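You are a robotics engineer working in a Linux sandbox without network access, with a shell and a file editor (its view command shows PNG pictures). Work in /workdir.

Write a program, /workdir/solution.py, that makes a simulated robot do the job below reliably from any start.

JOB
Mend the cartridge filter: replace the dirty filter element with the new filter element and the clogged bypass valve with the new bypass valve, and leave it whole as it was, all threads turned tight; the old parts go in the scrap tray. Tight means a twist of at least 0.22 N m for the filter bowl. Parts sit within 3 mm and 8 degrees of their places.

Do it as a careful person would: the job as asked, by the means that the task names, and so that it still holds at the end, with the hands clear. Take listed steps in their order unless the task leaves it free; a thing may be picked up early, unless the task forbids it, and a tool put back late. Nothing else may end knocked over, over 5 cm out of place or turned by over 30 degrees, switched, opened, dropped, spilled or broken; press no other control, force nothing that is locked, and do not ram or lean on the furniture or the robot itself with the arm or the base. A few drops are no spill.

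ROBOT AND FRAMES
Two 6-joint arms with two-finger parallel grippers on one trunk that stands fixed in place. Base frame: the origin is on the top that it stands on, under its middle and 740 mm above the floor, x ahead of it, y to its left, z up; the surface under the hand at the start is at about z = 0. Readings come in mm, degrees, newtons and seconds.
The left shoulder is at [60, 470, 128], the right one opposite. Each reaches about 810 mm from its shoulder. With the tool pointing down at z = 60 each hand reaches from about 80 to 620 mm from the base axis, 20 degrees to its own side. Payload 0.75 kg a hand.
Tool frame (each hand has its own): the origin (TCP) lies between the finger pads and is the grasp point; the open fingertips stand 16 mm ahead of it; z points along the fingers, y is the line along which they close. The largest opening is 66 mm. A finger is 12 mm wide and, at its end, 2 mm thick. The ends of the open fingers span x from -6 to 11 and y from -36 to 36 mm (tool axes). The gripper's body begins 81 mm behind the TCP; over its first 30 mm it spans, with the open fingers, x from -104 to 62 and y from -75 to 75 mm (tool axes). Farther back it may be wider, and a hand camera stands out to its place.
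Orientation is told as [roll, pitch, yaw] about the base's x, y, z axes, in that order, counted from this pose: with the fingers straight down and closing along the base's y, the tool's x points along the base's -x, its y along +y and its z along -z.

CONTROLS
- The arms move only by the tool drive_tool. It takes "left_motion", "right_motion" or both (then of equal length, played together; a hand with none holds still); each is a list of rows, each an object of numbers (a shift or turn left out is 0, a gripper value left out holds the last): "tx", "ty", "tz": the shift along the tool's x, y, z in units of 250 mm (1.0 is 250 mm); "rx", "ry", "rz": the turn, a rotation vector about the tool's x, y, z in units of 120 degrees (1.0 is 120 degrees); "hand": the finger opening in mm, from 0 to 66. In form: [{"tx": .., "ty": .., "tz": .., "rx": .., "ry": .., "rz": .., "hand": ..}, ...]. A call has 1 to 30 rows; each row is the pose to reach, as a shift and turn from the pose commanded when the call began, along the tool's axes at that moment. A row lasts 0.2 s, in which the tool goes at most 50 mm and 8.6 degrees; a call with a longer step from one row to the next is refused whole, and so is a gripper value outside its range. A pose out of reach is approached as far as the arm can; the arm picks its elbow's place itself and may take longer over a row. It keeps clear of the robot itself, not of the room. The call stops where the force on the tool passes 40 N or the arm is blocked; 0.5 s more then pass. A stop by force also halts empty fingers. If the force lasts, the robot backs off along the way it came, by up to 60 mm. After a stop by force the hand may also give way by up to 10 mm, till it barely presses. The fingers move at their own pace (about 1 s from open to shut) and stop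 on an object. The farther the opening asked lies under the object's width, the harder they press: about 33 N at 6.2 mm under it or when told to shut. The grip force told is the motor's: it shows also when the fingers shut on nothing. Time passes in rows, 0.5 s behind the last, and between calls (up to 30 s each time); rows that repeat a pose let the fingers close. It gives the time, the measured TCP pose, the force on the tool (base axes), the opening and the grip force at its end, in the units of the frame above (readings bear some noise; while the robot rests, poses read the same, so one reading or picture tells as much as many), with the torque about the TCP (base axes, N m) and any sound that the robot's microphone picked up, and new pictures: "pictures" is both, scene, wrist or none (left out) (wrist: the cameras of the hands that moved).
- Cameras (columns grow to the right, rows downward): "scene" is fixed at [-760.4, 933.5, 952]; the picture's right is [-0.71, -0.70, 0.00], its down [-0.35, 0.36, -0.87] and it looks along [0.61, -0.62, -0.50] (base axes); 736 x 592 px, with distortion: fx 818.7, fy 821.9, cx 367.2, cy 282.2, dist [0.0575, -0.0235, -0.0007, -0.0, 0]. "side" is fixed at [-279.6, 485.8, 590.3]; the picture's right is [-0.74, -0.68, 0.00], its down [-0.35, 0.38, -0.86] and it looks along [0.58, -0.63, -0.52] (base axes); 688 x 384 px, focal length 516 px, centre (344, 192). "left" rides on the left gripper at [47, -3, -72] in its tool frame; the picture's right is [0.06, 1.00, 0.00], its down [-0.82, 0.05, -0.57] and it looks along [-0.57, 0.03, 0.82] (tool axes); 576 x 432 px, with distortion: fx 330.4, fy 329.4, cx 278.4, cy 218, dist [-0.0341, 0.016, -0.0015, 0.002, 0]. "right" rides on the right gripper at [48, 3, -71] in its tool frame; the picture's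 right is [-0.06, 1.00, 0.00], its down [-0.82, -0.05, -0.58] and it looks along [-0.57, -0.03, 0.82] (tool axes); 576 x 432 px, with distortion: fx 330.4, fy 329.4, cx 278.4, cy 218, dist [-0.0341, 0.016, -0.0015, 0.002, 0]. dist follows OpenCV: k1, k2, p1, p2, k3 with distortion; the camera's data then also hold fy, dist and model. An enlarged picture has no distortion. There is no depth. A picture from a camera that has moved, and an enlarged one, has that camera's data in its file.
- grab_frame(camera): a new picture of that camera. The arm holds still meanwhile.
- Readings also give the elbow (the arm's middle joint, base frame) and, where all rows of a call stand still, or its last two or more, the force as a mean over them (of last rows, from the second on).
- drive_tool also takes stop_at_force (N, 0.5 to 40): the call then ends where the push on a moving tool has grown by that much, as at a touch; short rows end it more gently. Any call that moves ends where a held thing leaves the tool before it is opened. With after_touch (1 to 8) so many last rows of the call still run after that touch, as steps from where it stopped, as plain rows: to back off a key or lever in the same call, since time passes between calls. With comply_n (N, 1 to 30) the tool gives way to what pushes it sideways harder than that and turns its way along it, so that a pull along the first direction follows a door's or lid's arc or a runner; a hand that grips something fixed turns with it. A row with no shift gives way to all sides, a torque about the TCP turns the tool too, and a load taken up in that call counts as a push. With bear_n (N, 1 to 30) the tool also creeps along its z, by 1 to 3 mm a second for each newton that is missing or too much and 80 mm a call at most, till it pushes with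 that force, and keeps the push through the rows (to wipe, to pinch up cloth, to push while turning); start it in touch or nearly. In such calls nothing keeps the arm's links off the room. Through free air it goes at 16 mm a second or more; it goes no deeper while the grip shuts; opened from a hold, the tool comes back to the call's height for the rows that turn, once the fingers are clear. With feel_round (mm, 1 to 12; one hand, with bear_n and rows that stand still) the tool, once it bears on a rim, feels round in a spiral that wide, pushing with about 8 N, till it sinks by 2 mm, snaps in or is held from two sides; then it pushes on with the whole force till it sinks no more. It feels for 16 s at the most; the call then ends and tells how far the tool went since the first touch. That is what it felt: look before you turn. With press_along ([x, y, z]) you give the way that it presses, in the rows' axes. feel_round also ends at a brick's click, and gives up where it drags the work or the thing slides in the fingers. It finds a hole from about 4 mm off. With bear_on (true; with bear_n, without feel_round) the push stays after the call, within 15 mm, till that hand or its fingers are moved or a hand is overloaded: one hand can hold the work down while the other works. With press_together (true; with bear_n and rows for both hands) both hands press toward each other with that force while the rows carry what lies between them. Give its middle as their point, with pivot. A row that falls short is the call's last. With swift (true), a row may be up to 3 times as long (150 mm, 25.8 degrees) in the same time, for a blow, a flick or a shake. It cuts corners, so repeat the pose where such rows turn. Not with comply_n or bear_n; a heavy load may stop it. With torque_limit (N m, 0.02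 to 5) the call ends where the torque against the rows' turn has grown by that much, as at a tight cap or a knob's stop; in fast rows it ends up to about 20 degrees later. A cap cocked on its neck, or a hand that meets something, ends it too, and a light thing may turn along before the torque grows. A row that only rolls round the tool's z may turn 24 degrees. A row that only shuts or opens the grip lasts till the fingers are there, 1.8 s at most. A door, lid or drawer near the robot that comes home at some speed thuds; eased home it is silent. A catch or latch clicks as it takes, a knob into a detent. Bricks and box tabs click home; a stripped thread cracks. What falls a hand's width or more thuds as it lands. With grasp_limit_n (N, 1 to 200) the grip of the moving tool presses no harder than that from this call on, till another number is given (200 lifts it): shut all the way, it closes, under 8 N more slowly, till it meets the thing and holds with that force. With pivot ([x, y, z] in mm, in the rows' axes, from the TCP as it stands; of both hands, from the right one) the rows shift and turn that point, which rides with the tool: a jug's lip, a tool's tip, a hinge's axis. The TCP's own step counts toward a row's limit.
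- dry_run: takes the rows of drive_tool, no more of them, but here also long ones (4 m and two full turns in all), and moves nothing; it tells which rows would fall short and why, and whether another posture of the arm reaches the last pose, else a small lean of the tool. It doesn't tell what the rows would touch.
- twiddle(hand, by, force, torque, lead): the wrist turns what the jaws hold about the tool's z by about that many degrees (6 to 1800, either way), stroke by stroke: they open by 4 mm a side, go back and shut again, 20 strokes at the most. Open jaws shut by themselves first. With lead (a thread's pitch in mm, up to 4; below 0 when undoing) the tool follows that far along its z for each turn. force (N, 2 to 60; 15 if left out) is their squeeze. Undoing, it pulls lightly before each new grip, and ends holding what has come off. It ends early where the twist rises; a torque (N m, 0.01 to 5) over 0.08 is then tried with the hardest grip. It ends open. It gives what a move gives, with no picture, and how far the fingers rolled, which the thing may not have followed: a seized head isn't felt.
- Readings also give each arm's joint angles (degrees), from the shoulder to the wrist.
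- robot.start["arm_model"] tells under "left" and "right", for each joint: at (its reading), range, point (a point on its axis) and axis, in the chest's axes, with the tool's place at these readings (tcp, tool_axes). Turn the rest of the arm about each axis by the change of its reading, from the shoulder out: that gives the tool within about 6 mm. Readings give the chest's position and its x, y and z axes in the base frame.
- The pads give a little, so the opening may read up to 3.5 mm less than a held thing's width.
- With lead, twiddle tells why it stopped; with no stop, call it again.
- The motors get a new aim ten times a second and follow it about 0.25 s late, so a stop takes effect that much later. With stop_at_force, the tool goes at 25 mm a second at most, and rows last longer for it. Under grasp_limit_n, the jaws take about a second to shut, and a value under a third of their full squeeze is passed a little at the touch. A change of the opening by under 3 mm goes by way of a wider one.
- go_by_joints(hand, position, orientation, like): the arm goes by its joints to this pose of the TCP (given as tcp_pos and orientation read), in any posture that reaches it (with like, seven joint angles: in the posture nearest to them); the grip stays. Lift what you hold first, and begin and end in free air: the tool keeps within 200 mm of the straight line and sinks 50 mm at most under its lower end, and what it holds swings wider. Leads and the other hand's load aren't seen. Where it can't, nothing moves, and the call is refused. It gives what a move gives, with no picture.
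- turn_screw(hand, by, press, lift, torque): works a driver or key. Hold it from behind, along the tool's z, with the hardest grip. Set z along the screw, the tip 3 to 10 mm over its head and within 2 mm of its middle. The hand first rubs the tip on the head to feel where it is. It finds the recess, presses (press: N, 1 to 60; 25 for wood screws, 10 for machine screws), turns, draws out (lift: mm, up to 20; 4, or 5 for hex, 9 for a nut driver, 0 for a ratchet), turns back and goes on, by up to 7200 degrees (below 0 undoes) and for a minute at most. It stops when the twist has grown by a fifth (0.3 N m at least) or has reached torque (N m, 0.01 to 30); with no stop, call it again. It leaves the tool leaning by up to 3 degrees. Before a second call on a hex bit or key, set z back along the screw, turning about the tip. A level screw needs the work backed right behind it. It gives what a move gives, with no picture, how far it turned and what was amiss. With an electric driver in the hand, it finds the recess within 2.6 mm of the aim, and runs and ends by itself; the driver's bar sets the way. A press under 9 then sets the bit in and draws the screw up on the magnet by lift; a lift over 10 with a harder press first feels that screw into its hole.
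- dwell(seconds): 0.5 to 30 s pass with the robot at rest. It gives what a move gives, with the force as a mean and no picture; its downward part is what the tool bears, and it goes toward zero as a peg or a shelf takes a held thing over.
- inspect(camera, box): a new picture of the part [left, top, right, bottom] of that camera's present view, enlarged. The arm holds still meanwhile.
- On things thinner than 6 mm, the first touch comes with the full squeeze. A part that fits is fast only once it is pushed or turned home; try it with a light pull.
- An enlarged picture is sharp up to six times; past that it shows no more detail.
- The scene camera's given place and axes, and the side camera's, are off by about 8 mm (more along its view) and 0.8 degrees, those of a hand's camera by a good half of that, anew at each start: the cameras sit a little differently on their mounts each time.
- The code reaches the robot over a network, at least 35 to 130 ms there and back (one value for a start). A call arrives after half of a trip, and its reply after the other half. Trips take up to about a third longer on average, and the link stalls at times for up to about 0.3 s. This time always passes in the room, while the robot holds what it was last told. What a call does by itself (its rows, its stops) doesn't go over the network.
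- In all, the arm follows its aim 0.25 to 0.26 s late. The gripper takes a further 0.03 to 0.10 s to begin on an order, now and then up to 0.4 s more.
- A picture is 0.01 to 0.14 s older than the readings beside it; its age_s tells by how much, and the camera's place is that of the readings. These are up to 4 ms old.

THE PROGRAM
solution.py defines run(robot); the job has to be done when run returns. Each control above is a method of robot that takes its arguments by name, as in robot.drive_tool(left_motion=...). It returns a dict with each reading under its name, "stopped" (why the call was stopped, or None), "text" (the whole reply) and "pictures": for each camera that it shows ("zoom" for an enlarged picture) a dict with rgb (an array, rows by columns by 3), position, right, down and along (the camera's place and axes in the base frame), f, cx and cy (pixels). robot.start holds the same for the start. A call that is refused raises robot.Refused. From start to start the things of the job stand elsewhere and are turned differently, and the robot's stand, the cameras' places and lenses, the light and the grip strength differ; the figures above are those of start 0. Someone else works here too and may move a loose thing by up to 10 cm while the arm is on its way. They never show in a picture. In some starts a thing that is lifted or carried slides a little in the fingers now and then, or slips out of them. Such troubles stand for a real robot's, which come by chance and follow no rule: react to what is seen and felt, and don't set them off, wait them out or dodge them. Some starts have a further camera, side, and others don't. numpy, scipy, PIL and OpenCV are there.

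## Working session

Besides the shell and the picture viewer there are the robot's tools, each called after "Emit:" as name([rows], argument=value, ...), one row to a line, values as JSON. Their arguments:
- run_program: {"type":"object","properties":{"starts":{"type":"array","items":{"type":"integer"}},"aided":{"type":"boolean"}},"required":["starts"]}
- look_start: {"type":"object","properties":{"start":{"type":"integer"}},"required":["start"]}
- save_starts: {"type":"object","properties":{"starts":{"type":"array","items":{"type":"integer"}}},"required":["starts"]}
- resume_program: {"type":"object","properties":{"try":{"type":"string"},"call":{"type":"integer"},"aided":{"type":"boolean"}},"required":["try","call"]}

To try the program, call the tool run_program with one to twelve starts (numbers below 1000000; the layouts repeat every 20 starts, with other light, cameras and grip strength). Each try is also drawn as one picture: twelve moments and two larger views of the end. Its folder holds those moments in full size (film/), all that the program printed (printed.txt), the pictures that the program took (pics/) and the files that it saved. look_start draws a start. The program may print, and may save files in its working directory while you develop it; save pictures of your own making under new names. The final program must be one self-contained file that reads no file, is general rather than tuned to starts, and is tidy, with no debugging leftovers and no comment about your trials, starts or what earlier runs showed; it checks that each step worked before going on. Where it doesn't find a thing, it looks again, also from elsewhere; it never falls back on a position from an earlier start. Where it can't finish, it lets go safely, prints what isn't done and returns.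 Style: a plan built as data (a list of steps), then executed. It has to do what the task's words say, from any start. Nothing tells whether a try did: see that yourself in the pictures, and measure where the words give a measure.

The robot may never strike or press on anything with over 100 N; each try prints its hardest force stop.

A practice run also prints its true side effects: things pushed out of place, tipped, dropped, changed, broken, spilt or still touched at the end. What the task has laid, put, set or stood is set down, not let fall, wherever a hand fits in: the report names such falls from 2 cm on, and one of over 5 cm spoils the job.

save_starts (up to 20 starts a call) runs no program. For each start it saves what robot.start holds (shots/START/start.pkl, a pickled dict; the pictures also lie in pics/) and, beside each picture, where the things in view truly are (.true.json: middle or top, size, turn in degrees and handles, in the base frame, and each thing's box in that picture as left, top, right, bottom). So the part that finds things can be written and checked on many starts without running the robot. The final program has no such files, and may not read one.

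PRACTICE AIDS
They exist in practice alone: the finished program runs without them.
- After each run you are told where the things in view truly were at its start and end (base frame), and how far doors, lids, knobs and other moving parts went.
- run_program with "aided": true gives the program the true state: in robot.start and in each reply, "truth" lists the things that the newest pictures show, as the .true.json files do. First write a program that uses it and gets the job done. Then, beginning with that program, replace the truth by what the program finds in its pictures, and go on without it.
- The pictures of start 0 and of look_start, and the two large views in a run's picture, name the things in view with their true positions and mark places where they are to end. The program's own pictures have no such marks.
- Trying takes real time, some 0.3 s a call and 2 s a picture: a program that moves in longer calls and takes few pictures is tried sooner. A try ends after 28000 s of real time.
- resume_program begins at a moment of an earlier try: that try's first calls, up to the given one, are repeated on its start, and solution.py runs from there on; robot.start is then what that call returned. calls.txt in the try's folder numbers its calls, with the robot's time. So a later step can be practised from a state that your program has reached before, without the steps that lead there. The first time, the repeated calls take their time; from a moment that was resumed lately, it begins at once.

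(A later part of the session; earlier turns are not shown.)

```bash
cd /workdir; ls; wc -l src/*.py; cat mk.sh; cat exp/hooks.py; cat exp/drop.py; cat exp/tidy.py
```

```text
ed.py
exp
good_v1.py
good_v2.py
good_v3.py
good_v4.py
good_v5.py
lg.sh
ls_truth.py
mk.sh
mont.py
pics
runs
shots
sm.py
solution.py
src
st
start0
t1.sh
v
  195 src/10_geometry.py
  137 src/20_shapes.py
  221 src/30_vision.py
  111 src/35_things.py
  302 src/40_arm.py
   95 src/50_bench.py
  267 src/60_cell.py
  405 src/70_work.py
   51 src/80_job.py
 1784 total
#!/bin/bash
cat src/*.py exp/dev.py exp/hooks.py "$@" > solution.py; python3 -c "
import ast;ast.parse(open('solution.py').read())"
# ---- dev hooks ----
_M=[None]
def _true(m,name):
    if 'truth' not in m.arm.link.robot.start: return None
    if not hasattr(m,'_B'): m._B=next(np.array(t['centre'])*[1,1,0] for t in m.arm.link.robot.start['truth'] if t['name']=='filter bowl')
    for t in m.arm.link.reading.get('truth',[]):
        if t['name']==name and 'centre' in t: return np.array(t['centre'])-m._B,t['tilt']
def _cmp(m,th,f=None):
    f=th.pose if f is None else f
    if f is None: return 'None'
    c=carry(f,th.shape.middle);t=_true(m,th.name)
    return f'{c} tilt {tilt_of(f)/DEG:.0f}'+(f' ERR {c-t[0]} truetilt {t[1]}' if t else '')
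def _wrap(cls,name,before=None,after=None):
    g=isinstance(cls,dict);f=cls[name] if g else getattr(cls,name)
    def w(*a,**k):
        if before: before(*a,**k)
        r=f(*a,**k)
        if after: after(r,*a,**k)
        return r
    cls.__setitem__(name,w) if g else setattr(cls,name,w)
_ti=Trouble.__init__
def _tr(s,*a): _ti(s,*a);dbg('TROUBLE',str(a[0])[:110],[f.name for f in traceback.extract_stack()[-8:-1] if f.name!='w'])
Trouble.__init__=_tr
_sc=[]
_wrap(globals(),'refine',None,lambda r,*a:_sc.append(round(float(r[0]),2)))
_lk=[]
_wrap(globals(),'likeness',None,lambda r,*a:_lk.append(r))
def _ex(r,m,th,*a,**k): dbg('examine',th.name,m.arm.side,bool(r),_sc[:1],'best',max(_sc,default=0),_cmp(m,th))
_wrap(Workplace,'examine',lambda *a,**k:_sc.clear(),_ex)
_wrap(Workplace,'search',None,lambda r,m,th,*a:dbg('  search',th.name,[f'{s:.2f} {carry(f,th.shape.middle).round()} {tilt_of(f)/DEG:.0f}' for s,f in r[:2]]))
_wrap(Mechanic,'next_leg',None,lambda r,m,th,g:dbg('leg',th.name,r[0].side,r[1][0],r[2] is not None and ps(r[2]),'->',ps(r[3]),type(r[4]).__name__,r[4].level))
_wrap(Mechanic,'pinch',None,lambda r,m,th,g:dbg('  pinch',ps(m.arm.tool),m.arm.gap,'seen',_lk[-1],m.arm.read('wrist_force')))
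def _h0(m): m._h=m.load.hold
_wrap(Mechanic,'check_hold',_h0,lambda r,m:dbg('  hold',offset(m._h,m.load.hold)/[1,1,1,DEG,DEG,DEG],_cmp(m,m.load.thing,m.arm.tool@m.load.hold),'was',_cmp(m,m.load.thing,m.arm.tool@m._h).split('ERR')[-1]))
_wrap(Mechanic,'let_go',lambda m,o:dbg('  let_go',ps(m.arm.tool),m.arm.read('wrist_force'),'Mz',float(m.arm.read('moment')[2]),m.arm.gap))
_wrap(Mechanic,'stroke',None,lambda r,m,*a,**k:dbg('  stroke',float(r[0]),bool(r[1]),float(m.arm.read('moment')[2]),m.arm.read('wrist_force'),ps(m.arm.tool)))
_T0=_time.time()
def _at(m,act,*a): _M[0]=m;dbg('STEP',act.__name__,a[:1],'t',m.arm.link.reading['time'],'real',round(_time.time()-_T0))
_wrap(globals(),'attempt',_at)
_run=run
def run(robot):
    try: _run(Rec(robot))
    except Exception: dbg(traceback.format_exc()[-1500:]);print('CRASH')
    finally:
        if not globals().get('REPLAY'):
            dump();m=_M[0];cv2.imwrite('map.png',np.sqrt(m.obstacles().heights.clip(0,250)*260).astype(np.uint8)[::-1,::-1])
# ---- dev only: forced drops to practise the recovery ----
_D={}
_drive=Arm.drive
def _dd(a,aims,hand=None,**o):
    m=_M[0]
    if not _D:
        rng=np.random.default_rng(int(abs(np.array(a.link.robot.start['pictures']['left']['rgb'],float).sum())))
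        _D['legs']={int(k):rng.uniform(0.15,1.0) for k in rng.choice(6,2,replace=False)};_D['done']=set()
        dbg('DROPS',_D['legs'])
    ld=m.load
    if ld and a is m.arm and ld.resting is None and 'trip' in _D:
        leg=_D['trip'][0]
        if leg in _D['legs'] and leg not in _D['done']:
            s,g=_D['trip'][1:];share=_D['legs'][leg]
            P=[a.model.tool(q)[:3,3] for q in aims[:30]]
            k=next((i for i,p in enumerate(P) if length((p-s)[:2])/(length((p-s)[:2])+length((p-g)[:2]))>min(share,.97)),None)
            if k is not None:
                _D['done'].add(leg)
                start=a.linkage.tool(a.aim)
                steps=[offset(start,a.linkage.tool(q))/np.repeat([250,120*DEG],3) for q in aims[:min(30,k+3)]]
                rows=[dict(zip(("tx","ty","tz","rx","ry","rz"),x.round(7).tolist())) for x in steps]
                rows[k]['hand']=66.0
                a.link.call('drive_tool',**{f'{a.side}_motion':rows});a.aim=aims[len(rows)-1]
                r=a.link.call('drive_tool',**{f'{a.side}_motion':[{'hand':0.0}]},pictures='scene')
                dbg('FORCED DROP',ld.thing.name,'at',P[k])
                return 'the held thing left the tool (forced)'
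    return _drive(a,aims,hand,**o)
Arm.drive=_dd
_hover=Mechanic.hover
def _hv(m,frame,height):
    n=m.load.thing.name
    leg=[FILTER_BOWL,OLD_VALVE,OLD_ELEMENT,NEW_ELEMENT,NEW_VALVE].index(n)
    if leg==0 and length(frame[:2,3])<5: leg=5
    _D['trip']=(leg,m.arm.tool[:3,3],frame[:3,3])
    try: return _hover(m,frame,height)
    finally: _D.pop('trip')
Mechanic.hover=_hv
import ast,re,collections
s=open('solution.py').read();t=ast.parse(s)
print('lines',s.count('\n'),'long',[i+1 for i,l in enumerate(s.split('\n')) if len(l)>120 or l!=l.rstrip()])
c=collections.Counter(re.findall(r'[A-Za-z_]\w*',s))
names=set()
for n in ast.walk(t):
    if isinstance(n,(ast.FunctionDef,ast.ClassDef)): names.add(n.name)
    elif isinstance(n,ast.Name) and isinstance(n.ctx,ast.Store): names.add(n.id)
    elif isinstance(n,ast.Attribute) and isinstance(n.ctx,ast.Store): names.add(n.attr)
    elif isinstance(n,ast.alias): names.add(n.asname or n.name)
print('once',[n for n in names if c[n]<2])
for f in ast.walk(t):
    if isinstance(f,ast.FunctionDef):
        st={n.id for n in ast.walk(f) if isinstance(n,ast.Name) and isinstance(n.ctx,ast.Store)}|{a.arg for a in f.args.args}
        ld={n.id for n in ast.walk(f) if isinstance(n,ast.Name) and isinstance(n.ctx,ast.Load)}
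        u=st-ld-{'_','self'}
        if u: print('unused',f.name,u)
print(re.findall(r'.*(?:truth|open\(|dbg|pickle|print\().*',s))
print(*[l.strip()[l.strip().index('#'):] for l in s.split('\n') if '#' in l and '---' not in l],sep=' | ')
```

```bash
cd /workdir; cat src/70_work.py src/80_job.py
```

```text
# ---------------------------------------------------------------------------
# Where parts go
# ---------------------------------------------------------------------------

@dataclass
class Seat:
    """A place on the filter's axis, where a part goes in and out straight."""
    level: float
    stations: tuple  # heights above the place at which the part is lined up
    captive: float  # below this height the part can't fall off
    steepest_grip: float

    def placements(self, work, thing, obstacles):
        return [(0, shift(Z * self.level))]

    def holds(self, work, thing):
        miss = thing.middle - thing.shape.middle - Z * self.level
        return length(miss[:2]) < 3 and -9 < miss[2] < 3 and thing.tilt < 6 * DEG


@dataclass
class Surface:
    """Anywhere on the floor of the named thing or, without a name, on the bench."""
    level: float
    name: str = None
    steepest_grip = np.inf

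    def placements(self, work, thing, obstacles, lying=False):
        shape = thing.shape
        dislike = np.linalg.norm(GROUND, axis=2) / 150
        if self.name:
            dislike = -np.linalg.norm(GROUND - work.things[self.name].middle, axis=2) / 40
        for other in work.things.values():
            if other.shape.round and other.pose is not None and other is not thing:
                dislike += 3 * np.exp(-(np.linalg.norm((GROUND - other.middle)[..., :2], axis=2) / 110) ** 2)
        attitudes = [a for a in shape.attitudes(45) if a[0] in shape.lying] if lying else [(0, 0)]
        spots = obstacles.spots(self.level, shape.radius if lying else shape.corners[:, 0].max(), dislike)
        return [(cost, shape.resting(place, *attitude)) for cost, place in itertools.islice(spots, 6 if lying else 12)
                for attitude in attitudes]

    def holds(self, work, thing):
        if not self.name:
            return (thing.middle - thing.shape.middle)[2] < 20 and thing.tilt < 12 * DEG
        container = work.things[self.name]
        corners = carry(inverse(container.pose) @ thing.pose, thing.shape.corners)
        inside = np.all(abs(corners[:, :2]) < container.shape.corners[:, :2].max(0))
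        return inside and corners[:, 2].min() < self.level + 4


SEATS = {ELEMENT: Seat(BLOCK_TOP, (52,), 14, 30), VALVE: Seat(77, (15,), 5, 30),
         BOWL: Seat(BLOCK_TOP + THREAD_LENGTH, (82, 59, 9), 12, 0)}
IN_FILTER = "its seat"
IN_TRAY = Surface(4, SCRAP_TRAY)
ON_BENCH = Surface(0)


# ---------------------------------------------------------------------------
# Handling the parts
# ---------------------------------------------------------------------------

BACKED_OFF = shift(-55 * Z)
GUARDED = {"stop_at_force": 25}


class Mechanic(Workplace):
    def grasps(self, shape, frame, obstacles, steepest=np.inf):
        """For each (arm, grip) that can take or leave a part at this pose: the least cost, and the hand's pose."""
        heading = np.arctan2(frame[1, 2], frame[0, 2])
        level = pose(spin(Z * heading) @ spin(Y * tilt_of(frame)), carry(frame, shape.middle))
        flips = [pose(spin(Y * np.pi * k)) for k in range(1 + shape.reversible)]
        turns = np.arange(0, 360, 30 if abs(frame[2, 2]) > 0.99 else 15) * DEG
        sides = [level @ flip @ pose(spin(Z * turn), -shape.middle) for flip in flips for turn in turns]
        result = {}
        for grip, side in itertools.product([grip for grip in shape.grips if abs(grip.lean) <= steepest], sides):
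            tool, points = side @ grip.pose, hand_points(grip.opening)
            slant = angle_between(tool[:3, 2], -Z)
            arms = [arm for arm in self.arms if slant < 65 * DEG and arm.reaches(tool)
                    and arm.reaches(tool @ BACKED_OFF) and arm.reaches(shift(50 * Z) @ tool)]
            if not arms or obstacles.encloses(carry(tool, grip.closing)):
                continue
            room = np.min([obstacles.room(tool @ shift(-back * Z), points) for back in (0, 25, 55)], 0)
            for arm in arms if room.min() > 0 else ():
                q = arm.model.joints(tool)
                cost = ((slant / (30 * DEG)) ** 2 + 1.5 / room.min() + 8 / room[points[:, 2] < -20].min()
                        + (30 * DEG / q[2]) ** 2 + 0.1 * abs(q[5]) + self.chance.uniform(0, 0.1))
                if cost < result.get((arm, grip), (np.inf,))[0]:
                    result[arm, grip] = cost, tool
        return result

    def next_leg(self, thing, goal):
        """The first leg of the cheapest way to the goal, with stops on the bench to change hand or grip.

        Gives the arm, the grip, the hand's poses at both ends, and the goal or stop at which the leg ends.
        """
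        shape, obstacles = thing.shape, self.obstacles(thing)
        starts = {(self.arm, self.load.grip): (0, None)} if self.load else self.grasps(shape, thing.pose, obstacles)
        onward = {}

        def offer(grasps, extra, where):
            for key, (cost, tool) in grasps.items():
                if cost + extra < onward.get(key, (np.inf,))[0]:
                    onward[key] = cost + extra, tool, where

        def cheapest(grasps):
            return min(((cost + onward[key][0], key) for key, (cost, _) in grasps.items() if key in onward),
                       key=lambda choice: choice[0], default=(np.inf, None))
        at_goal = self.obstacles(thing, self.things[FILTER_HEAD]) if isinstance(goal, Seat) else obstacles
        for cost, frame in goal.placements(self, thing, at_goal):
            offer(self.grasps(shape, frame, at_goal, goal.steepest_grip), cost, goal)
        for lying, good_enough in ((False, 12), (True, 30)):
            if starts and cheapest(starts)[0] > good_enough:
                stops = [(cost, self.grasps(shape, frame, obstacles))
                         for cost, frame in ON_BENCH.placements(self, thing, obstacles, lying)]
                for cost, grasps in stops * 2:
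                    offer(grasps, cheapest(grasps)[0] + cost + 6, ON_BENCH)
        key = cheapest(starts)[1]
        if key is None:
            raise OutOfReach(f"no hand can take the {thing.name} from where it is to where it has to go")
        return (*key, starts[key][1], *onward[key][1:])

    def pinch(self, thing, grip):
        """Shut the fingers on a part; on the bowl's hexagon, turn until they lie on two flats."""
        arm = self.arm
        arm.grip(0)
        if thing.shape is BOWL and grip.lean == 0:
            turn = 30 * DEG - np.arccos(min(1.0, (arm.gap + 0.9) / 40))
            for angle in (turn, -2 * turn):
                if 35.5 < arm.gap < 41:
                    arm.grip(grip.opening)
                    arm.roll(angle)
                    arm.grip(0)
        if not -4 < arm.gap - grip.width < 4.5:
            raise Trouble(f"the fingers missed the {thing.name}")

    def let_go(self, opening):
        self.load = None
        self.arm.grip(opening)
        self.arm.move(self.arm.tool @ BACKED_OFF, stride=10, touching=True)

    def note_load(self, thing, grip, tool):
        """Note that the hand took a part at this pose; shutting has centred it between the fingers."""
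        hold = inverse(grip.pose)
        miss = carry(inverse(tool), thing.middle) - carry(hold, thing.shape.middle)
        self.load = Load(thing, grip, shift(miss * (1, 0, 1)) @ hold, tool)

    def draw_out(self):
        """Lift a load that isn't free yet: straight off the filter if it sits there, else off the ground."""
        arm, load = self.arm, self.load
        if not load or load.resting is None:
            return
        shape = load.thing.shape
        on_filter = length(carry(load.resting @ load.hold, shape.middle)[:2]) < 15
        for rise in SEATS[shape].stations[::-1] if on_filter else (25,):
            higher = arm.raised(load.resting, rise + 3, load.hold[:3, 3])
            if higher is None:
                raise Trouble(f"the {arm.side} arm can't lift the {load.thing.name}")
            if higher[2, 3] > arm.tool[2, 3]:
                arm.go(higher, stride=8, touching=True)
        load.resting = None

    def pick(self, thing, views, arm, grip, tool):
        self.travel(arm, tool @ BACKED_OFF)
        view, others, before = self.snap(), self.bodies(thing), thing.pose
        _, frame = refine(thing, [*views, view], before, others)
        seen = likeness(thing, view, frame, others)
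        if seen is not None and seen < 0.4:
            raise Trouble(f"the {thing.name} has moved")
        thing.pose = self.settled(thing, [*views, view], frame, before)
        tool = thing.pose @ inverse(before) @ tool
        arm.go(tool @ shift(-33 * Z), stride=15, hand=grip.opening)
        arm.settle(tool @ shift(-33 * Z), across=1.2, height=2)
        try:
            arm.go(tool, stride=5, touching=True, **GUARDED)
            arm.settle(tool)
            self.pinch(thing, grip)
        except Trouble:
            self.let_go(max(grip.opening, min(OPEN, arm.gap + 10)))
            raise
        self.note_load(thing, grip, arm.tool)

    def check_hold(self):
        """See that the load is still there, and how it has slid in the fingers."""
        load, view = self.load, self.snap()
        thing = load.thing
        if self.has_lost_load():
            raise Trouble(f"the {thing.name} slipped out of the fingers")
        load.hold = seen_hold(thing.shape, view, self.arm.tool, load.hold, self.bodies(thing))
        turns = {grip: length(spin_of((load.hold @ grip.pose)[:3, :3])) for grip in thing.shape.grips
                 if grip.width == load.grip.width}
        nearest = min(turns, key=turns.get)
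        if turns[load.grip] > 12 * DEG and (nearest != load.grip or not load.is_askew):
            load.grip, load.is_askew = nearest, True
            raise Trouble(f"the {thing.name} has turned in the fingers")

    def has_lost_load(self):
        return self.arm.gap < self.load.grip.width - 6

    def check_spot(self, thing, frame):
        """Look whether the place on the bench that is meant for a part is still free."""
        middle, radius = carry(frame, thing.shape.middle) * (1, 1, 0), thing.shape.corners[:, 0].max() + 5
        view = self.look_at(middle, 60)
        probes = middle + lattice((radius, 3), (radius, 3), (0, 1))
        probes = probes[(np.linalg.norm(probes - middle, axis=1) < radius) & view.sees(probes, self.bodies(), 4)]
        if np.sum(~view.shows("bench", "yellow")[view.pixels_of(probes)]) > 40:
            self.bench.doubt(middle, radius)
            raise Trouble(f"something lies where the {thing.name} was to stand")

    def hover(self, frame, height):
        """Carry the load to above a pose. Gives the hand's pose that would put it there."""
        arm, load = self.arm, self.load
        above = arm.raised(frame @ inverse(load.hold), height, load.hold[:3, 3])
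        if above is None:
            raise Trouble(f"the {arm.side} arm can't reach there with the {load.thing.name}")
        self.travel(arm, above)
        self.check_hold()
        return frame @ inverse(load.hold)

    def set_down(self, frame, where):
        arm, load = self.arm, self.load
        tool = self.hover(frame, 45)
        if where.name:
            container = self.things[where.name]
            fit = fit_edges([arm.view], container.shape.solids, container.pose, spread(2, 1), self.bodies(container))
            if fit.count > 40 and fit.matched < 0.35:
                raise Trouble(f"the {where.name} has moved")
        load.resting = tool
        for rise, stride in ((9, 5), (-3.5, 3)):
            stopped = arm.move(shift(rise * Z) @ tool, stride=stride, touching=True, **GUARDED)
            if stopped or arm.tool[2, 3] > tool[2, 3] + rise + 8:
                break
        if length(arm.tool[:3, 3] - tool[:3, 3]) > (35 if load.is_askew else 17):
            raise Trouble(f"something is in the way under the {load.thing.name}")
        load.thing.pose = shift((arm.tool[:3, 3] - tool[:3, 3]) * (1, 1, 0)) @ frame
        self.let_go(load.grip.opening)

    def insert(self, frame, seat):
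        """Lower the load into its seat, and feel round for the opening where it catches."""
        arm, load = self.arm, self.load
        tool = load.resting = self.hover(frame, seat.stations[0] + 18)
        load.is_askew = True  # should it not go in, the pressing may have turned it
        for rise in seat.stations:
            station = arm.raised(tool, rise, load.hold[:3, 3], most=12)
            if station is None:
                raise Trouble(f"the {load.thing.name} can't be lined up as it lies in the fingers")
            arm.go(station, stride=5, touching=True, **GUARDED)
            arm.settle(station, height=2)
        for rise in [r for r in (seat.stations[-1] - 10, seat.stations[-1] - 18, 8) if 2 < r < rise - 9] + [-3]:
            arm.move(shift(rise * Z) @ tool, stride=3, touching=True, **GUARDED)
            if arm.tool[2, 3] - tool[2, 3] > max(rise, 0) + 3.5:
                down = (arm.tool[:3, :3].T @ -Z).round(4).tolist()
                arm.drive([arm.aim] * 3, bear_n=6, feel_round=7, press_along=down)
                if arm.tool[2, 3] - tool[2, 3] < seat.captive:
                    break
                if arm.tool[2, 3] - tool[2, 3] > rise + 5:
                    raise Trouble(f"the {load.thing.name} doesn't go into its seat")
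        load.thing.pose = frame
        self.let_go(load.grip.opening)

    def make_leg(self, thing, views, goal):
        """Carry a part to its goal or to a stop on the way. It is held already, or else seen in the views."""
        arm, grip, start, end, where = self.next_leg(thing, goal)
        frame = end @ inverse(grip.pose)
        if where is ON_BENCH:
            self.check_spot(thing, frame)
        if not self.load:
            self.pick(thing, views, arm, grip, start)
            self.draw_out()
        (self.insert if isinstance(where, Seat) else self.set_down)(frame, where)

    def set_load_aside(self):
        if self.load:
            self.draw_out()
            self.make_leg(self.load.thing, None, ON_BENCH)

    def make_room(self, thing):
        """Move away those of the job's parts that wait on the bench right beside this one."""
        for other in self.things.values():
            if (other is not thing and other.shape.round and other.pose is not None
                    and length(other.middle - thing.middle) < other.shape.radius + thing.shape.radius
                    and ON_BENCH.holds(self, other) and not IN_TRAY.holds(self, other)):
                self.make_leg(other, self.locate(other), ON_BENCH)

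    def bring(self, name, goal):
        """Take a part to its goal, and see that it is there. One that has fallen into the tray is set down anew."""
        thing = self.things[name]
        goal = SEATS[thing.shape] if goal is IN_FILTER else goal
        if self.load and (self.load.is_askew or self.load.thing is not thing):
            self.set_load_aside()
        for _ in range(6):
            self.draw_out()
            if goal is IN_TRAY:
                self.locate(self.things[goal.name])
            views = None if self.load else self.locate(thing)
            if views and goal.holds(self, thing) and not (thing.has_fallen and goal is IN_TRAY):
                return
            thing.has_fallen = False
            try:
                self.make_leg(thing, views, goal)
            except OutOfReach:
                if not self.load:
                    self.make_room(thing)
                raise
        raise Trouble(f"the {name} doesn't stay where it is put")

    def reach_hexagon(self):
        """Look at the bowl on the filter, and bring the handier arm over it. Gives its height on the thread."""
        bowl = self.things[FILTER_BOWL]
        self.locate(bowl)
        grasps = self.grasps(BOWL, shift(Z * bowl.pose[2, 3]), self.obstacles(bowl), steepest=0)
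        if not grasps or not SEATS[BOWL].holds(self, bowl):
            raise Trouble("the filter bowl isn't on its thread within reach")
        (arm, _), (_, tool) = min(grasps.items(), key=lambda item: item[1][0])
        self.travel(arm, tool @ BACKED_OFF)
        self.snap()
        return bowl.pose[2, 3] - BLOCK_TOP

    def on_hexagon(self, rise):
        """The hand's pose, as it is rolled now, on the bowl at this height on the thread."""
        return pose(plumb(self.arm.tool)[:3, :3], Z * (BLOCK_TOP + rise + HEXAGON.pose[2, 3]))

    def take_hexagon(self, rise, roll):
        """Let the bowl go, roll the wrist to about this angle by whole flats, and take hold again."""
        arm = self.arm
        arm.grip(HEXAGON.opening)
        arm.go(self.on_hexagon(rise + 5), stride=5, **GUARDED)
        arm.roll(np.round((roll - arm.q[5]) / (60 * DEG)) * 60 * DEG)
        arm.settle(self.on_hexagon(rise), across=1)
        self.pinch(self.things[FILTER_BOWL], HEXAGON)

    def stroke(self, way, rise, **options):
        """Turn the bowl through the wrist's range, in (1) or out (-1). Gives its new height, and why it stopped."""
        arm, on_thread = self.arm, np.clip(rise, 0, THREAD_LENGTH)
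        self.take_hexagon(on_thread, -way * 120 * DEG)
        arm.move(self.on_hexagon(on_thread - way), touching=True)
        before = arm.q[5]
        stopped = arm.roll(way * 155 * DEG - before, **options)
        return rise - (arm.q[5] - before) / (2 * np.pi) * THREAD_PITCH, stopped

    def unscrew(self):
        """Undo the bowl until a light pull lifts it. Ends holding it."""
        bowl, head = self.things[FILTER_BOWL], self.things[FILTER_HEAD]
        if head.shape is FILTER:
            head.shape, bowl.pose = HEAD, shift(Z * BLOCK_TOP)
            for name in (OLD_ELEMENT, OLD_VALVE):
                self.things[name].pose = shift(Z * SEATS[self.things[name].shape].level)
        rise, arm = self.reach_hexagon(), self.arm
        for _ in range(9):
            rise, _ = self.stroke(-1, rise)
            if rise > THREAD_LENGTH + 0.4:
                self.take_hexagon(THREAD_LENGTH, 0)
                tool = arm.tool
                arm.move(shift(12 * Z) @ tool, stride=3, touching=True, stop_at_force=20)
                if arm.tool[2, 3] > tool[2, 3] + 4.5:
                    bowl.pose = shift(Z * SEATS[BOWL].level)
                    return self.note_load(bowl, HEXAGON, tool)
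                arm.move(tool, stride=3, touching=True)
        raise Trouble("the filter bowl doesn't come off its thread")

    def tighten(self):
        """Screw the bowl down until the twist is well over the least asked, and see that it has closed."""
        bowl = self.things[FILTER_BOWL]
        rise, arm, drags = self.reach_hexagon(), self.arm, []

        def twist():
            return arm.read("moment")[2] - np.median(drags or [0.05])
        for _ in range(8):
            rise, stopped = self.stroke(1, rise, step=8 * DEG, torque_limit=0.15)
            if twist() > 0.15 or (stopped and rise < 1):
                break
            drags.append(arm.read("moment")[2])
        self.take_hexagon(max(rise, 0), 0)
        for _ in range(24):
            arm.roll(2.5 * DEG, step=1.3 * DEG)
            reached = twist()
            if reached > TIGHT:
                break
        self.let_go(HEXAGON.opening)
        bowl.pose = shift(Z * BLOCK_TOP)
        _, bowl.pose = refine(bowl, self.locate(bowl), bowl.pose, self.bodies(bowl))
        if reached < TIGHT or length(bowl.pose[:3, 3] - Z * BLOCK_TOP) > 2.5:
            raise Trouble("the filter bowl isn't screwed down tight")

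    def recover(self):
        """After trouble: note a load that is gone, and open a hand that has none."""
        arm, load = self.arm, self.load
        if load and self.has_lost_load():
            thing = load.thing
            below = carry(arm.tool @ load.hold, thing.shape.middle) * (1, 1, 0)
            seated = length(below) < 8
            level = SEATS[thing.shape].level if seated else heights_of(self.bodies(thing))[cells_of(below)]
            thing.pose, thing.has_fallen, self.load = thing.shape.resting(below + Z * level), True, None
        elif not load and arm.read("grip_force") > 5 and arm.gap > 5:
            self.let_go(min(OPEN, arm.gap + 15))

    def stand_clear(self):
        """Take the hand away. A load for which there was no place is first lowered onto what is under it."""
        arm = self.arm
        if self.load:
            points = carry(arm.tool, self.outline(slide=0))
            room = np.min(points[:, 2] - heights_of(self.bodies(self.load.thing))[cells_of(points)])
            arm.move(shift(-(room + 3) * Z) @ arm.tool, stride=3, touching=True, stop_at_force=15)
            self.let_go(self.load.grip.opening)
        self.travel(arm, arm.rest)


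# ---------------------------------------------------------------------------
# The job
# ---------------------------------------------------------------------------

PLAN = [
    ("find the filter", Mechanic.find_filter),
    ("find the scrap tray and the new parts", Mechanic.survey, (SCRAP_TRAY, NEW_ELEMENT, NEW_VALVE), (PARTS_RACK,)),
    ("have the new bypass valve stand upright", Mechanic.bring, NEW_VALVE, ON_BENCH),
    ("have the new filter element stand upright", Mechanic.bring, NEW_ELEMENT, ON_BENCH),
    ("unscrew the filter bowl", Mechanic.unscrew),
    ("stand the filter bowl on the bench", Mechanic.bring, FILTER_BOWL, ON_BENCH),
    ("put the clogged bypass valve in the scrap tray", Mechanic.bring, OLD_VALVE, IN_TRAY),
    ("put the dirty filter element in the scrap tray", Mechanic.bring, OLD_ELEMENT, IN_TRAY),
    ("fit the new filter element", Mechanic.bring, NEW_ELEMENT, IN_FILTER),
    ("fit the new bypass valve", Mechanic.bring, NEW_VALVE, IN_FILTER),
    ("put the filter bowl back", Mechanic.bring, FILTER_BOWL, IN_FILTER),
    ("screw the filter bowl tight", Mechanic.tighten),
    ("see that the clogged bypass valve is still in the tray", Mechanic.bring, OLD_VALVE, IN_TRAY),
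    ("see that the dirty filter element is still in the tray", Mechanic.bring, OLD_ELEMENT, IN_TRAY),
]
ENDING = [
    ("set down what is still held", Mechanic.set_load_aside),
    ("take the hands clear", Mechanic.stand_clear),
]
ATTEMPTS, SEARCHES = 8, 2


def attempt(mechanic, action, *arguments):
    """Do one step, trying again after trouble. Gives the last trouble, or None if it worked."""
    troubles = []
    while len(troubles) < ATTEMPTS and sum(isinstance(trouble, Missing) for trouble in troubles) < SEARCHES:
        try:
            mechanic.recover()
            action(mechanic, *arguments)
            return None
        except (Trouble, np.linalg.LinAlgError) as trouble:
            troubles.append(trouble)
    return troubles[-1]


def run(robot):
    mechanic = Mechanic(robot)
    for number, (_, *step) in enumerate(PLAN):
        trouble = attempt(mechanic, *step)
        if trouble:
            print(f"Stopped: {trouble}. Not done: {'; '.join(words for words, *_ in PLAN[number:])}.")
            break
    for words, *step in ENDING:
        trouble = attempt(mechanic, *step)
        if trouble:
            print(f"Could not {words}: {trouble}.")
```

```bash
cd /workdir; cat src/10_geometry.py src/20_shapes.py; cat exp/dev.py
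```

```text
"""Mend the cartridge filter: new element and bypass valve in, old ones in the scrap tray, bowl tight.

The hands' cameras find each thing by fitting its shape to the pictures, and calibrate the arms on the filter.
The steps are listed in PLAN, at the end.
"""
import copy
import itertools
from dataclasses import dataclass
from functools import cached_property, lru_cache
from typing import NamedTuple

import cv2
import numpy as np
from scipy.ndimage import gaussian_filter1d
from scipy.spatial.transform import Rotation

# ---------------------------------------------------------------------------
# Geometry. Lengths are in mm, angles in radians, poses are 4 x 4 matrices.
# ---------------------------------------------------------------------------

DEG = np.pi / 180
X, Y, Z = np.eye(3)


def unit(v):
    return v / np.maximum(np.linalg.norm(v, axis=-1, keepdims=True), 1e-12)


def length(v):
    return float(np.linalg.norm(v))


def pose(turn=np.eye(3), place=(0, 0, 0)):
    result = np.eye(4)
    result[:3, :3], result[:3, 3] = turn, place
    return result


def shift(place):
    return pose(place=place)


def spin(vector):
    """The rotation matrix of a rotation vector."""
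    return cv2.Rodrigues(np.asarray(vector, float))[0]


def spin_of(turn):
    return Rotation.from_matrix(turn).as_rotvec()


def nudge(six):
    return pose(spin(six[3:]), six[:3])


def inverse(frame):
    return pose(frame[:3, :3].T, -frame[:3, :3].T @ frame[:3, 3])


def offset(start, end):
    """Shift and rotation vector from one pose to another, in the axes of the first."""
    step = inverse(start) @ end
    return np.r_[step[:3, 3], spin_of(step[:3, :3])]


def carry(frame, points):
    return np.asarray(points) @ frame[:3, :3].T + frame[:3, 3]


def angle_between(a, b):
    return float(np.arctan2(length(np.cross(a, b)), np.dot(a, b)))


def swing(a, b):
    """The shortest rotation that takes direction a to direction b."""
    axis = np.cross(a, b)
    if length(axis) < 1e-9:
        axis = np.cross(a, X if abs(a[0]) < 0.9 else Y)
    return spin(unit(axis) * angle_between(a, b))


def tilt_of(frame):
    return angle_between(frame[:3, 2], Z)


def plumb(frame, about=np.zeros(3)):
    """The pose turned about one of its points until its z axis is vertical."""
    upright = swing(frame[:3, 2], Z * np.sign(frame[2, 2])) @ frame[:3, :3]
    return pose(upright, carry(frame, about)) @ shift(-about)


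def turned_about(place, vectors):
    """Poses that turn about a place by each of the rotation vectors."""
    frames = np.tile(np.eye(4), (len(vectors), 1, 1))
    frames[:, :3, :3] = Rotation.from_rotvec(vectors).as_matrix()
    return shift(place) @ frames @ shift(-place)


def lattice(*spans):
    """All combinations of values from -span to span, for (span, step) pairs."""
    axes = [np.arange(-round(span / step), round(span / step) + 1) * step for span, step in spans]
    return np.stack(np.meshgrid(*axes, indexing="ij"), -1).reshape(-1, len(spans))


def slopes(function, at, step=1e-5):
    """Value and Jacobian of a vector function."""
    value = function(at)
    return value, np.array([(function(at + step * e) - value) / step for e in np.eye(len(at))]).T


class Solid:
    """A convex body between two rings of corners.

    `lines` names the edges that show in pictures: o outline, s its sides only, t top rim, b bottom rim.
    A hollow one has those edges but hides and blocks nothing.
    """

    def __init__(self, low, high, lines="", hollow=False):
        low, high = np.array(low, float), np.array(high, float)
        self.corners, self.lines, self.hollow = np.vstack([low, high]), lines, hollow
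        self.middle = self.corners.mean(0)
        self.radius = np.linalg.norm(self.corners - self.middle, axis=1).max()
        low_next, high_next = np.roll(low, -1, 0), np.roll(high, -1, 0)
        self.normals = np.vstack([unit(np.cross(high_next - low, high - low_next)), -Z, Z])
        self.limits = (self.corners @ self.normals.T).max(0)
        self.segments = np.stack([np.vstack([low, high, low]), np.vstack([low_next, high_next, high])], 1)

    def showing(self, eye):
        facing = self.normals @ eye > self.limits
        side, bottom, top = facing[:-2], facing[-2], facing[-1]
        outline = "o" in self.lines
        return np.r_[(side | bottom) if "b" in self.lines else (side != bottom) & outline,
                     (side | top) if "t" in self.lines else (side != top) & outline,
                     (side != np.roll(side, 1)) & (outline or "s" in self.lines)]

    def hides(self, points, eye, margin):
        sight = unit(points - eye)
        near = np.linalg.norm(np.cross(sight, self.middle - eye), axis=1) < self.radius + 2 * abs(margin)
        room = self.limits + margin - points[near] @ self.normals.T
        rate = (eye - points[near]) @ self.normals.T + 1e-12
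        enter = np.where(rate < 0, room / rate, 0).max(1, initial=0)
        leave = np.where(rate > 0, room / rate, 1).min(1, initial=1)
        near[near] = enter < leave
        return near

    def roof(self, frame, places):
        """The height of its upper side over each place (x, y); 0 beside it."""
        normals = self.normals @ frame[:3, :3].T + 1e-9
        heights = (self.limits + normals @ frame[:3, 3] - places @ normals[:, :2].T) / normals[:, 2]
        top, bottom = heights[..., normals[:, 2] > 0].min(-1), heights[..., normals[:, 2] < 0].max(-1)
        return np.where(top > bottom, top, 0)


def drum(radius, z0, z1, lines="", at=(0, 0), top_radius=None, sides=36, hollow=False):
    turn = np.arange(sides) * 2 * np.pi / sides

    def ring(r, z):
        return np.c_[at[0] + r * np.cos(turn), at[1] + r * np.sin(turn), np.full(sides, z)]
    return Solid(ring(radius, z0), ring(top_radius or radius, z1), lines, hollow)


def slab(half_x, half_y, corner, z0, z1, lines="", at=(0, 0), draft=0.0, hollow=False):
    turn = np.concatenate([(k + np.linspace(0, 1, 4)) * np.pi / 2 for k in range(4)])
    centres = np.repeat([(1, 1), (-1, 1), (-1, -1), (1, -1)], 4, 0) * (half_x - corner, half_y - corner)

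    def ring(r, z):
        return np.c_[at + centres + r * np.c_[np.cos(turn), np.sin(turn)], np.full(16, z)]
    return Solid(ring(corner - draft, z0), ring(corner, z1), lines, hollow)


def hidden(points, eye, bodies, margin):
    """Which points the bodies, given as (solids, pose), hide from the eye."""
    result = np.zeros(len(points), bool)
    for solids, frame in bodies:
        back = inverse(frame)
        local, local_eye = carry(back, points), carry(back, eye)
        for solid in solids:
            if not solid.hollow:
                result |= solid.hides(local, local_eye, margin)
    return result


def edge_samples(solids, eye, spacing):
    """Points and directions on those edges of a shape that an eye in its frame sees, at even angles apart."""
    ends = np.concatenate([s.segments[s.showing(eye)] for s in solids])
    size = np.linalg.norm(unit(ends[:, 1] - eye) - unit(ends[:, 0] - eye), axis=1)
    total = np.cumsum(size)
    marks = np.arange(spacing / 2, total[-1], spacing)
    which = np.searchsorted(total, marks)
    run = ends[which, 1] - ends[which, 0]
    points = ends[which, 1] - run * ((total[which] - marks) / size[which])[:, None]
    keep = ~hidden(points, eye, [(solids, np.eye(4))], -0.15)
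    return points[keep], unit(run[keep])


# ---------------------------------------------------------------------------
# Shapes
# ---------------------------------------------------------------------------

OPEN = 66.0
PINCH = np.array([1.0, 0.0, 9.0])  # the point between the pads that takes hold, in the tool frame
POINTING_DOWN = np.diag([-1.0, 1.0, -1.0])
CORNERS = list(itertools.product((1, -1), (1, -1)))


def finger_wedges(gap, depth, lines=""):
    """Both fingers in the tool frame, from their tips back over the given depth."""
    def ring(back, side):
        x0, x1 = -1.66 - 0.316 * back, 8.33 + 0.218 * back
        y0, y1 = gap / 2 + 0.077 * back, gap / 2 + 1.64 + 0.375 * back
        return [(x, side * y, 15.74 - back) for x, y in ((x0, y0), (x1, y0), (x1, y1), (x0, y1))][::side]
    return [Solid(ring(depth, side), ring(0, side), lines) for side in (1, -1)]


@lru_cache(maxsize=None)
def finger_shape(gap):
    knuckles = [slab(24, 19, 4, -81, -34, at=(1, side * (gap / 2 + 21))) for side in (1, -1)]
    return finger_wedges(gap, 40, "o") + finger_wedges(gap, 75) + knuckles


@lru_cache(maxsize=None)
def hand_points(gap):
    """Points all over the hand, in the tool frame."""
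    fingers = [wedge.corners[:4] for depth in range(1, 60, 4) for wedge in finger_wedges(gap, depth)]
    knuckles = [lattice((24, 12), (19, 19), (23, 23)) + (1, side * (gap / 2 + 21), -57) for side in (1, -1)]
    camera = lattice((13, 13), (16, 16), (13, 13)) + (50, 0, -80)
    rail = lattice((33, 11), (75, 15), (18, 18)) + (0, 0, -99)
    box = lattice((39, 13), (28, 14), (34, 34)) + (-66, 0, -130)
    wrist = lattice((46, 23), (46, 23), (50, 25)) + (0, 0, -190)
    return np.vstack([*fingers, *knuckles, camera, rail, box, wrist])


class Grip(NamedTuple):
    """A way to hold a part."""
    lean: float  # degrees between the fingers and its axis
    height: float  # of the pinch on its axis
    width: float
    endwise: bool = False  # the fingertips lie on its ends instead of its sides

    @property
    def pose(self):
        """The hand's pose in the part's frame."""
        twist = pose(spin(Z * 90 * DEG), -4 * Z) if self.endwise else np.eye(4)
        return pose(spin(Y * self.lean * DEG) @ POINTING_DOWN, Z * self.height) @ twist @ shift(-PINCH)

    @property
    def opening(self):
        return min(OPEN, 1.55 * self.width)

    @property
    def closing(self):
        """Points that the fingertips pass as they shut, in the tool frame."""
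        gaps = np.arange(self.width, self.opening - 4, 2)
        return np.array([(3, side * gap / 2, 14) for gap in gaps for side in (1, -1)])


def overhang(lean):
    """How far the end of a finger that leans by so many degrees reaches past the pinch, toward a part's foot."""
    return -carry(Grip(lean, 0, 0).pose, finger_wedges(0, 16)[0].corners)[:, 2].min()


class Shape:
    """Solids about a z axis that rises from the foot, with the tilts at which they rest and the ways to hold them."""

    def __init__(self, solids, rests=(0,), grips=(), reversible=False):
        self.solids, self.rests, self.grips, self.reversible = solids, rests, grips, reversible
        self.round, self.lying = bool(grips), [tilt for tilt in rests if tilt % 180]
        self.corners = np.vstack([solid.corners for solid in solids])
        self.middle = Z * self.corners[:, 2].max() / 2
        self.radius = np.linalg.norm(self.corners - self.middle, axis=1).max()

    def resting(self, place, tilt=0, heading=0):
        """Its pose with the middle over a place and the lowest point on it; angles in degrees."""
        frame = pose(spin(Z * heading * DEG) @ spin(Y * tilt * DEG)) @ shift(-self.middle)
        return shift(place - Z * carry(frame, self.corners)[:, 2].min()) @ frame

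    def attitudes(self, step, propped=False):
        """The tilts and headings at which it may rest on a flat surface, or else propped against something."""
        tilts = {*self.rests, np.mean(self.lying or [0])}
        if propped and self.round:
            tilts |= {*range(15, 90 if self.reversible else 180, 15)}
        spans = {tilt: 360 if tilt % 180 else 1 if self.round else 180 for tilt in sorted(tilts)}
        return [(tilt, heading) for tilt, span in spans.items() for heading in np.arange(0, span, step) - 90
                if not (self.reversible and tilt == 90 and heading >= 90)]


BLOCK_TOP = 26.0
THREAD_PITCH, THREAD_LENGTH = 2.5, 7.5
TIGHT = 0.38  # N m; the job asks for 0.22
HEXAGON = Grip(0, 97.5, 36)
HEAD_BASE = [slab(62, 52, 6, 0, 6, "o"), slab(41.1, 41.1, 7, 6, BLOCK_TOP, "t"),
             *[drum(6.3, 6, 7, "t", at=(53.1 * a, 43.1 * b), sides=20) for a, b in CORNERS],
             *[drum(4.4, 7, 11, at=(53.1 * a, 43.1 * b), sides=8) for a, b in CORNERS],
             *[slab(9, 7, 1, 9, 23, at=(50 * a, 20 * b)) for a, b in CORNERS]]


def bowl_solids(z):
    return [drum(38, z, z + 14, "o"), drum(34.3, z + 14, z + 80, "s"),
            drum(34.3, z + 80, z + 87, "t", top_radius=31.2), drum(19.5, z + 87, z + 104, sides=12)]


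HEAD = Shape([*HEAD_BASE, drum(33.4, BLOCK_TOP, 38), drum(9, 38, 72)])
FILTER = Shape(HEAD_BASE + bowl_solids(BLOCK_TOP))
RACK = Shape([slab(72.3, 38.2, 4, 0, 16, "o"), *[drum(8.6, 16, 30, at=(32.3 * a, 0), sides=12) for a in (1, -1)]])
TRAY = Shape([slab(94.6, 57.1, 10, 0, 29.5, "ot", draft=3, hollow=True), slab(91, 53.5, 7, 0, 4),
              *[slab(2.5, 51, 1, 0, 29.4, at=(92 * a, 0)) for a in (1, -1)],
              *[slab(89, 2.5, 1, 0, 29.4, at=(0, 54.5 * a)) for a in (1, -1)]])
BOWL = Shape(bowl_solids(0), (0, 93),
             [HEXAGON, *[Grip(sign * lean, 97 + lean / 25, 36) for lean in range(30, 91, 15) for sign in (1, -1)]])
ELEMENT = Shape([drum(26.7, 0, 62, "stb"), drum(9.6, 0, 62, "tb", hollow=True)], (0, 90),
                [Grip(lean, 31 + 12 * np.cos(lean * DEG), 54) for lean in range(-90, 91, 15)], reversible=True)
VALVE = Shape([drum(8.2, 0, 11, "sb", top_radius=9.2), drum(15, 11, 14, "o"),
               drum(11, 14, 29.8, "st", top_radius=10.8)], (0, 61, 104, 180),
              [*[Grip(lean, max(24.5, 16 + overhang(lean)), 22) for lean in range(-90, 91, 15)],
               *[Grip(lean, 9 - overhang(lean - 180), 18) for lean in range(105, 256, 15)],
               *[Grip(lean, 15, 30, endwise=True) for lean in (-90, 90)]])

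FILTER_HEAD, FILTER_BOWL, SCRAP_TRAY, PARTS_RACK = "filter head", "filter bowl", "scrap tray", "parts rack"
OLD_ELEMENT, OLD_VALVE = "dirty filter element", "clogged bypass valve"
NEW_ELEMENT, NEW_VALVE = "new filter element", "new bypass valve"
THINGS = {  # the shape, the colours that give it away, and its other colours
    FILTER_HEAD: (FILTER, ["red"], ["pale", "grey", "dark"]),
    FILTER_BOWL: (BOWL, ["grey", "black"], ["dark", "tan", "pale", "amber"]),
    SCRAP_TRAY: (TRAY, ["orange"], ["overexposed orange"]),
    PARTS_RACK: (RACK, ["grey", "black"], ["dark"]),
    OLD_ELEMENT: (ELEMENT, ["grey", "black"], ["dark", "tan", "pale", "brown"]),
    OLD_VALVE: (VALVE, ["brown", "tan", "black"], ["dark", "grey", "pale"]),
    NEW_ELEMENT: (ELEMENT, ["amber"], ["dark", "grey", "pale", "tan"]),
    NEW_VALVE: (VALVE, ["green"], []),
}


# ---- dev harness: records all replies ----
import pickle,time as _time,traceback,sys
_LOG=[];_TXT=open('dbg.txt','w') if not globals().get('REPLAY') else sys.stdout
np.set_printoptions(precision=1,suppress=True,linewidth=220)
def dbg(*a): print(f'[{len(_LOG)-1}]',*[round(x,2) if isinstance(x,float) else x for x in a],file=_TXT,flush=True)
def _pack(r):
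    d={k:v for k,v in r.items() if k!='pictures'}
    d['pictures']={c:{k:(v if k!='rgb' else cv2.imencode('.png',v[...,::-1])[1]) for k,v in p.items()} for c,p in r.get('pictures',{}).items()}
    return d
class Rec:
    def __init__(s,r): s._r=r;s.start=r.start;s.Refused=r.Refused;_LOG.append(('start',{},_pack(r.start)))
    def __getattr__(s,n):
        def f(**k):
            r=getattr(s._r,n)(**k);_LOG.append((n,k,_pack(r)))
            t=[l for l in r['text'].split('\n') if not l.startswith(('left_','right_','time','chest','left joints','right joints')) and 'of its own' not in l and 'stops so far' not in l and 'every row is in reach' not in l and l]
            if (t and n!='grab_frame') or r['stopped']: dbg('  >>',n,r['stopped'],t)
            return r
        return f
def dump(): pickle.dump(_LOG,open('log.pkl','wb'))
def ps(T): return f'{T[:3,3]} z{(T[:3,2]*57.3)[:2]}'
```

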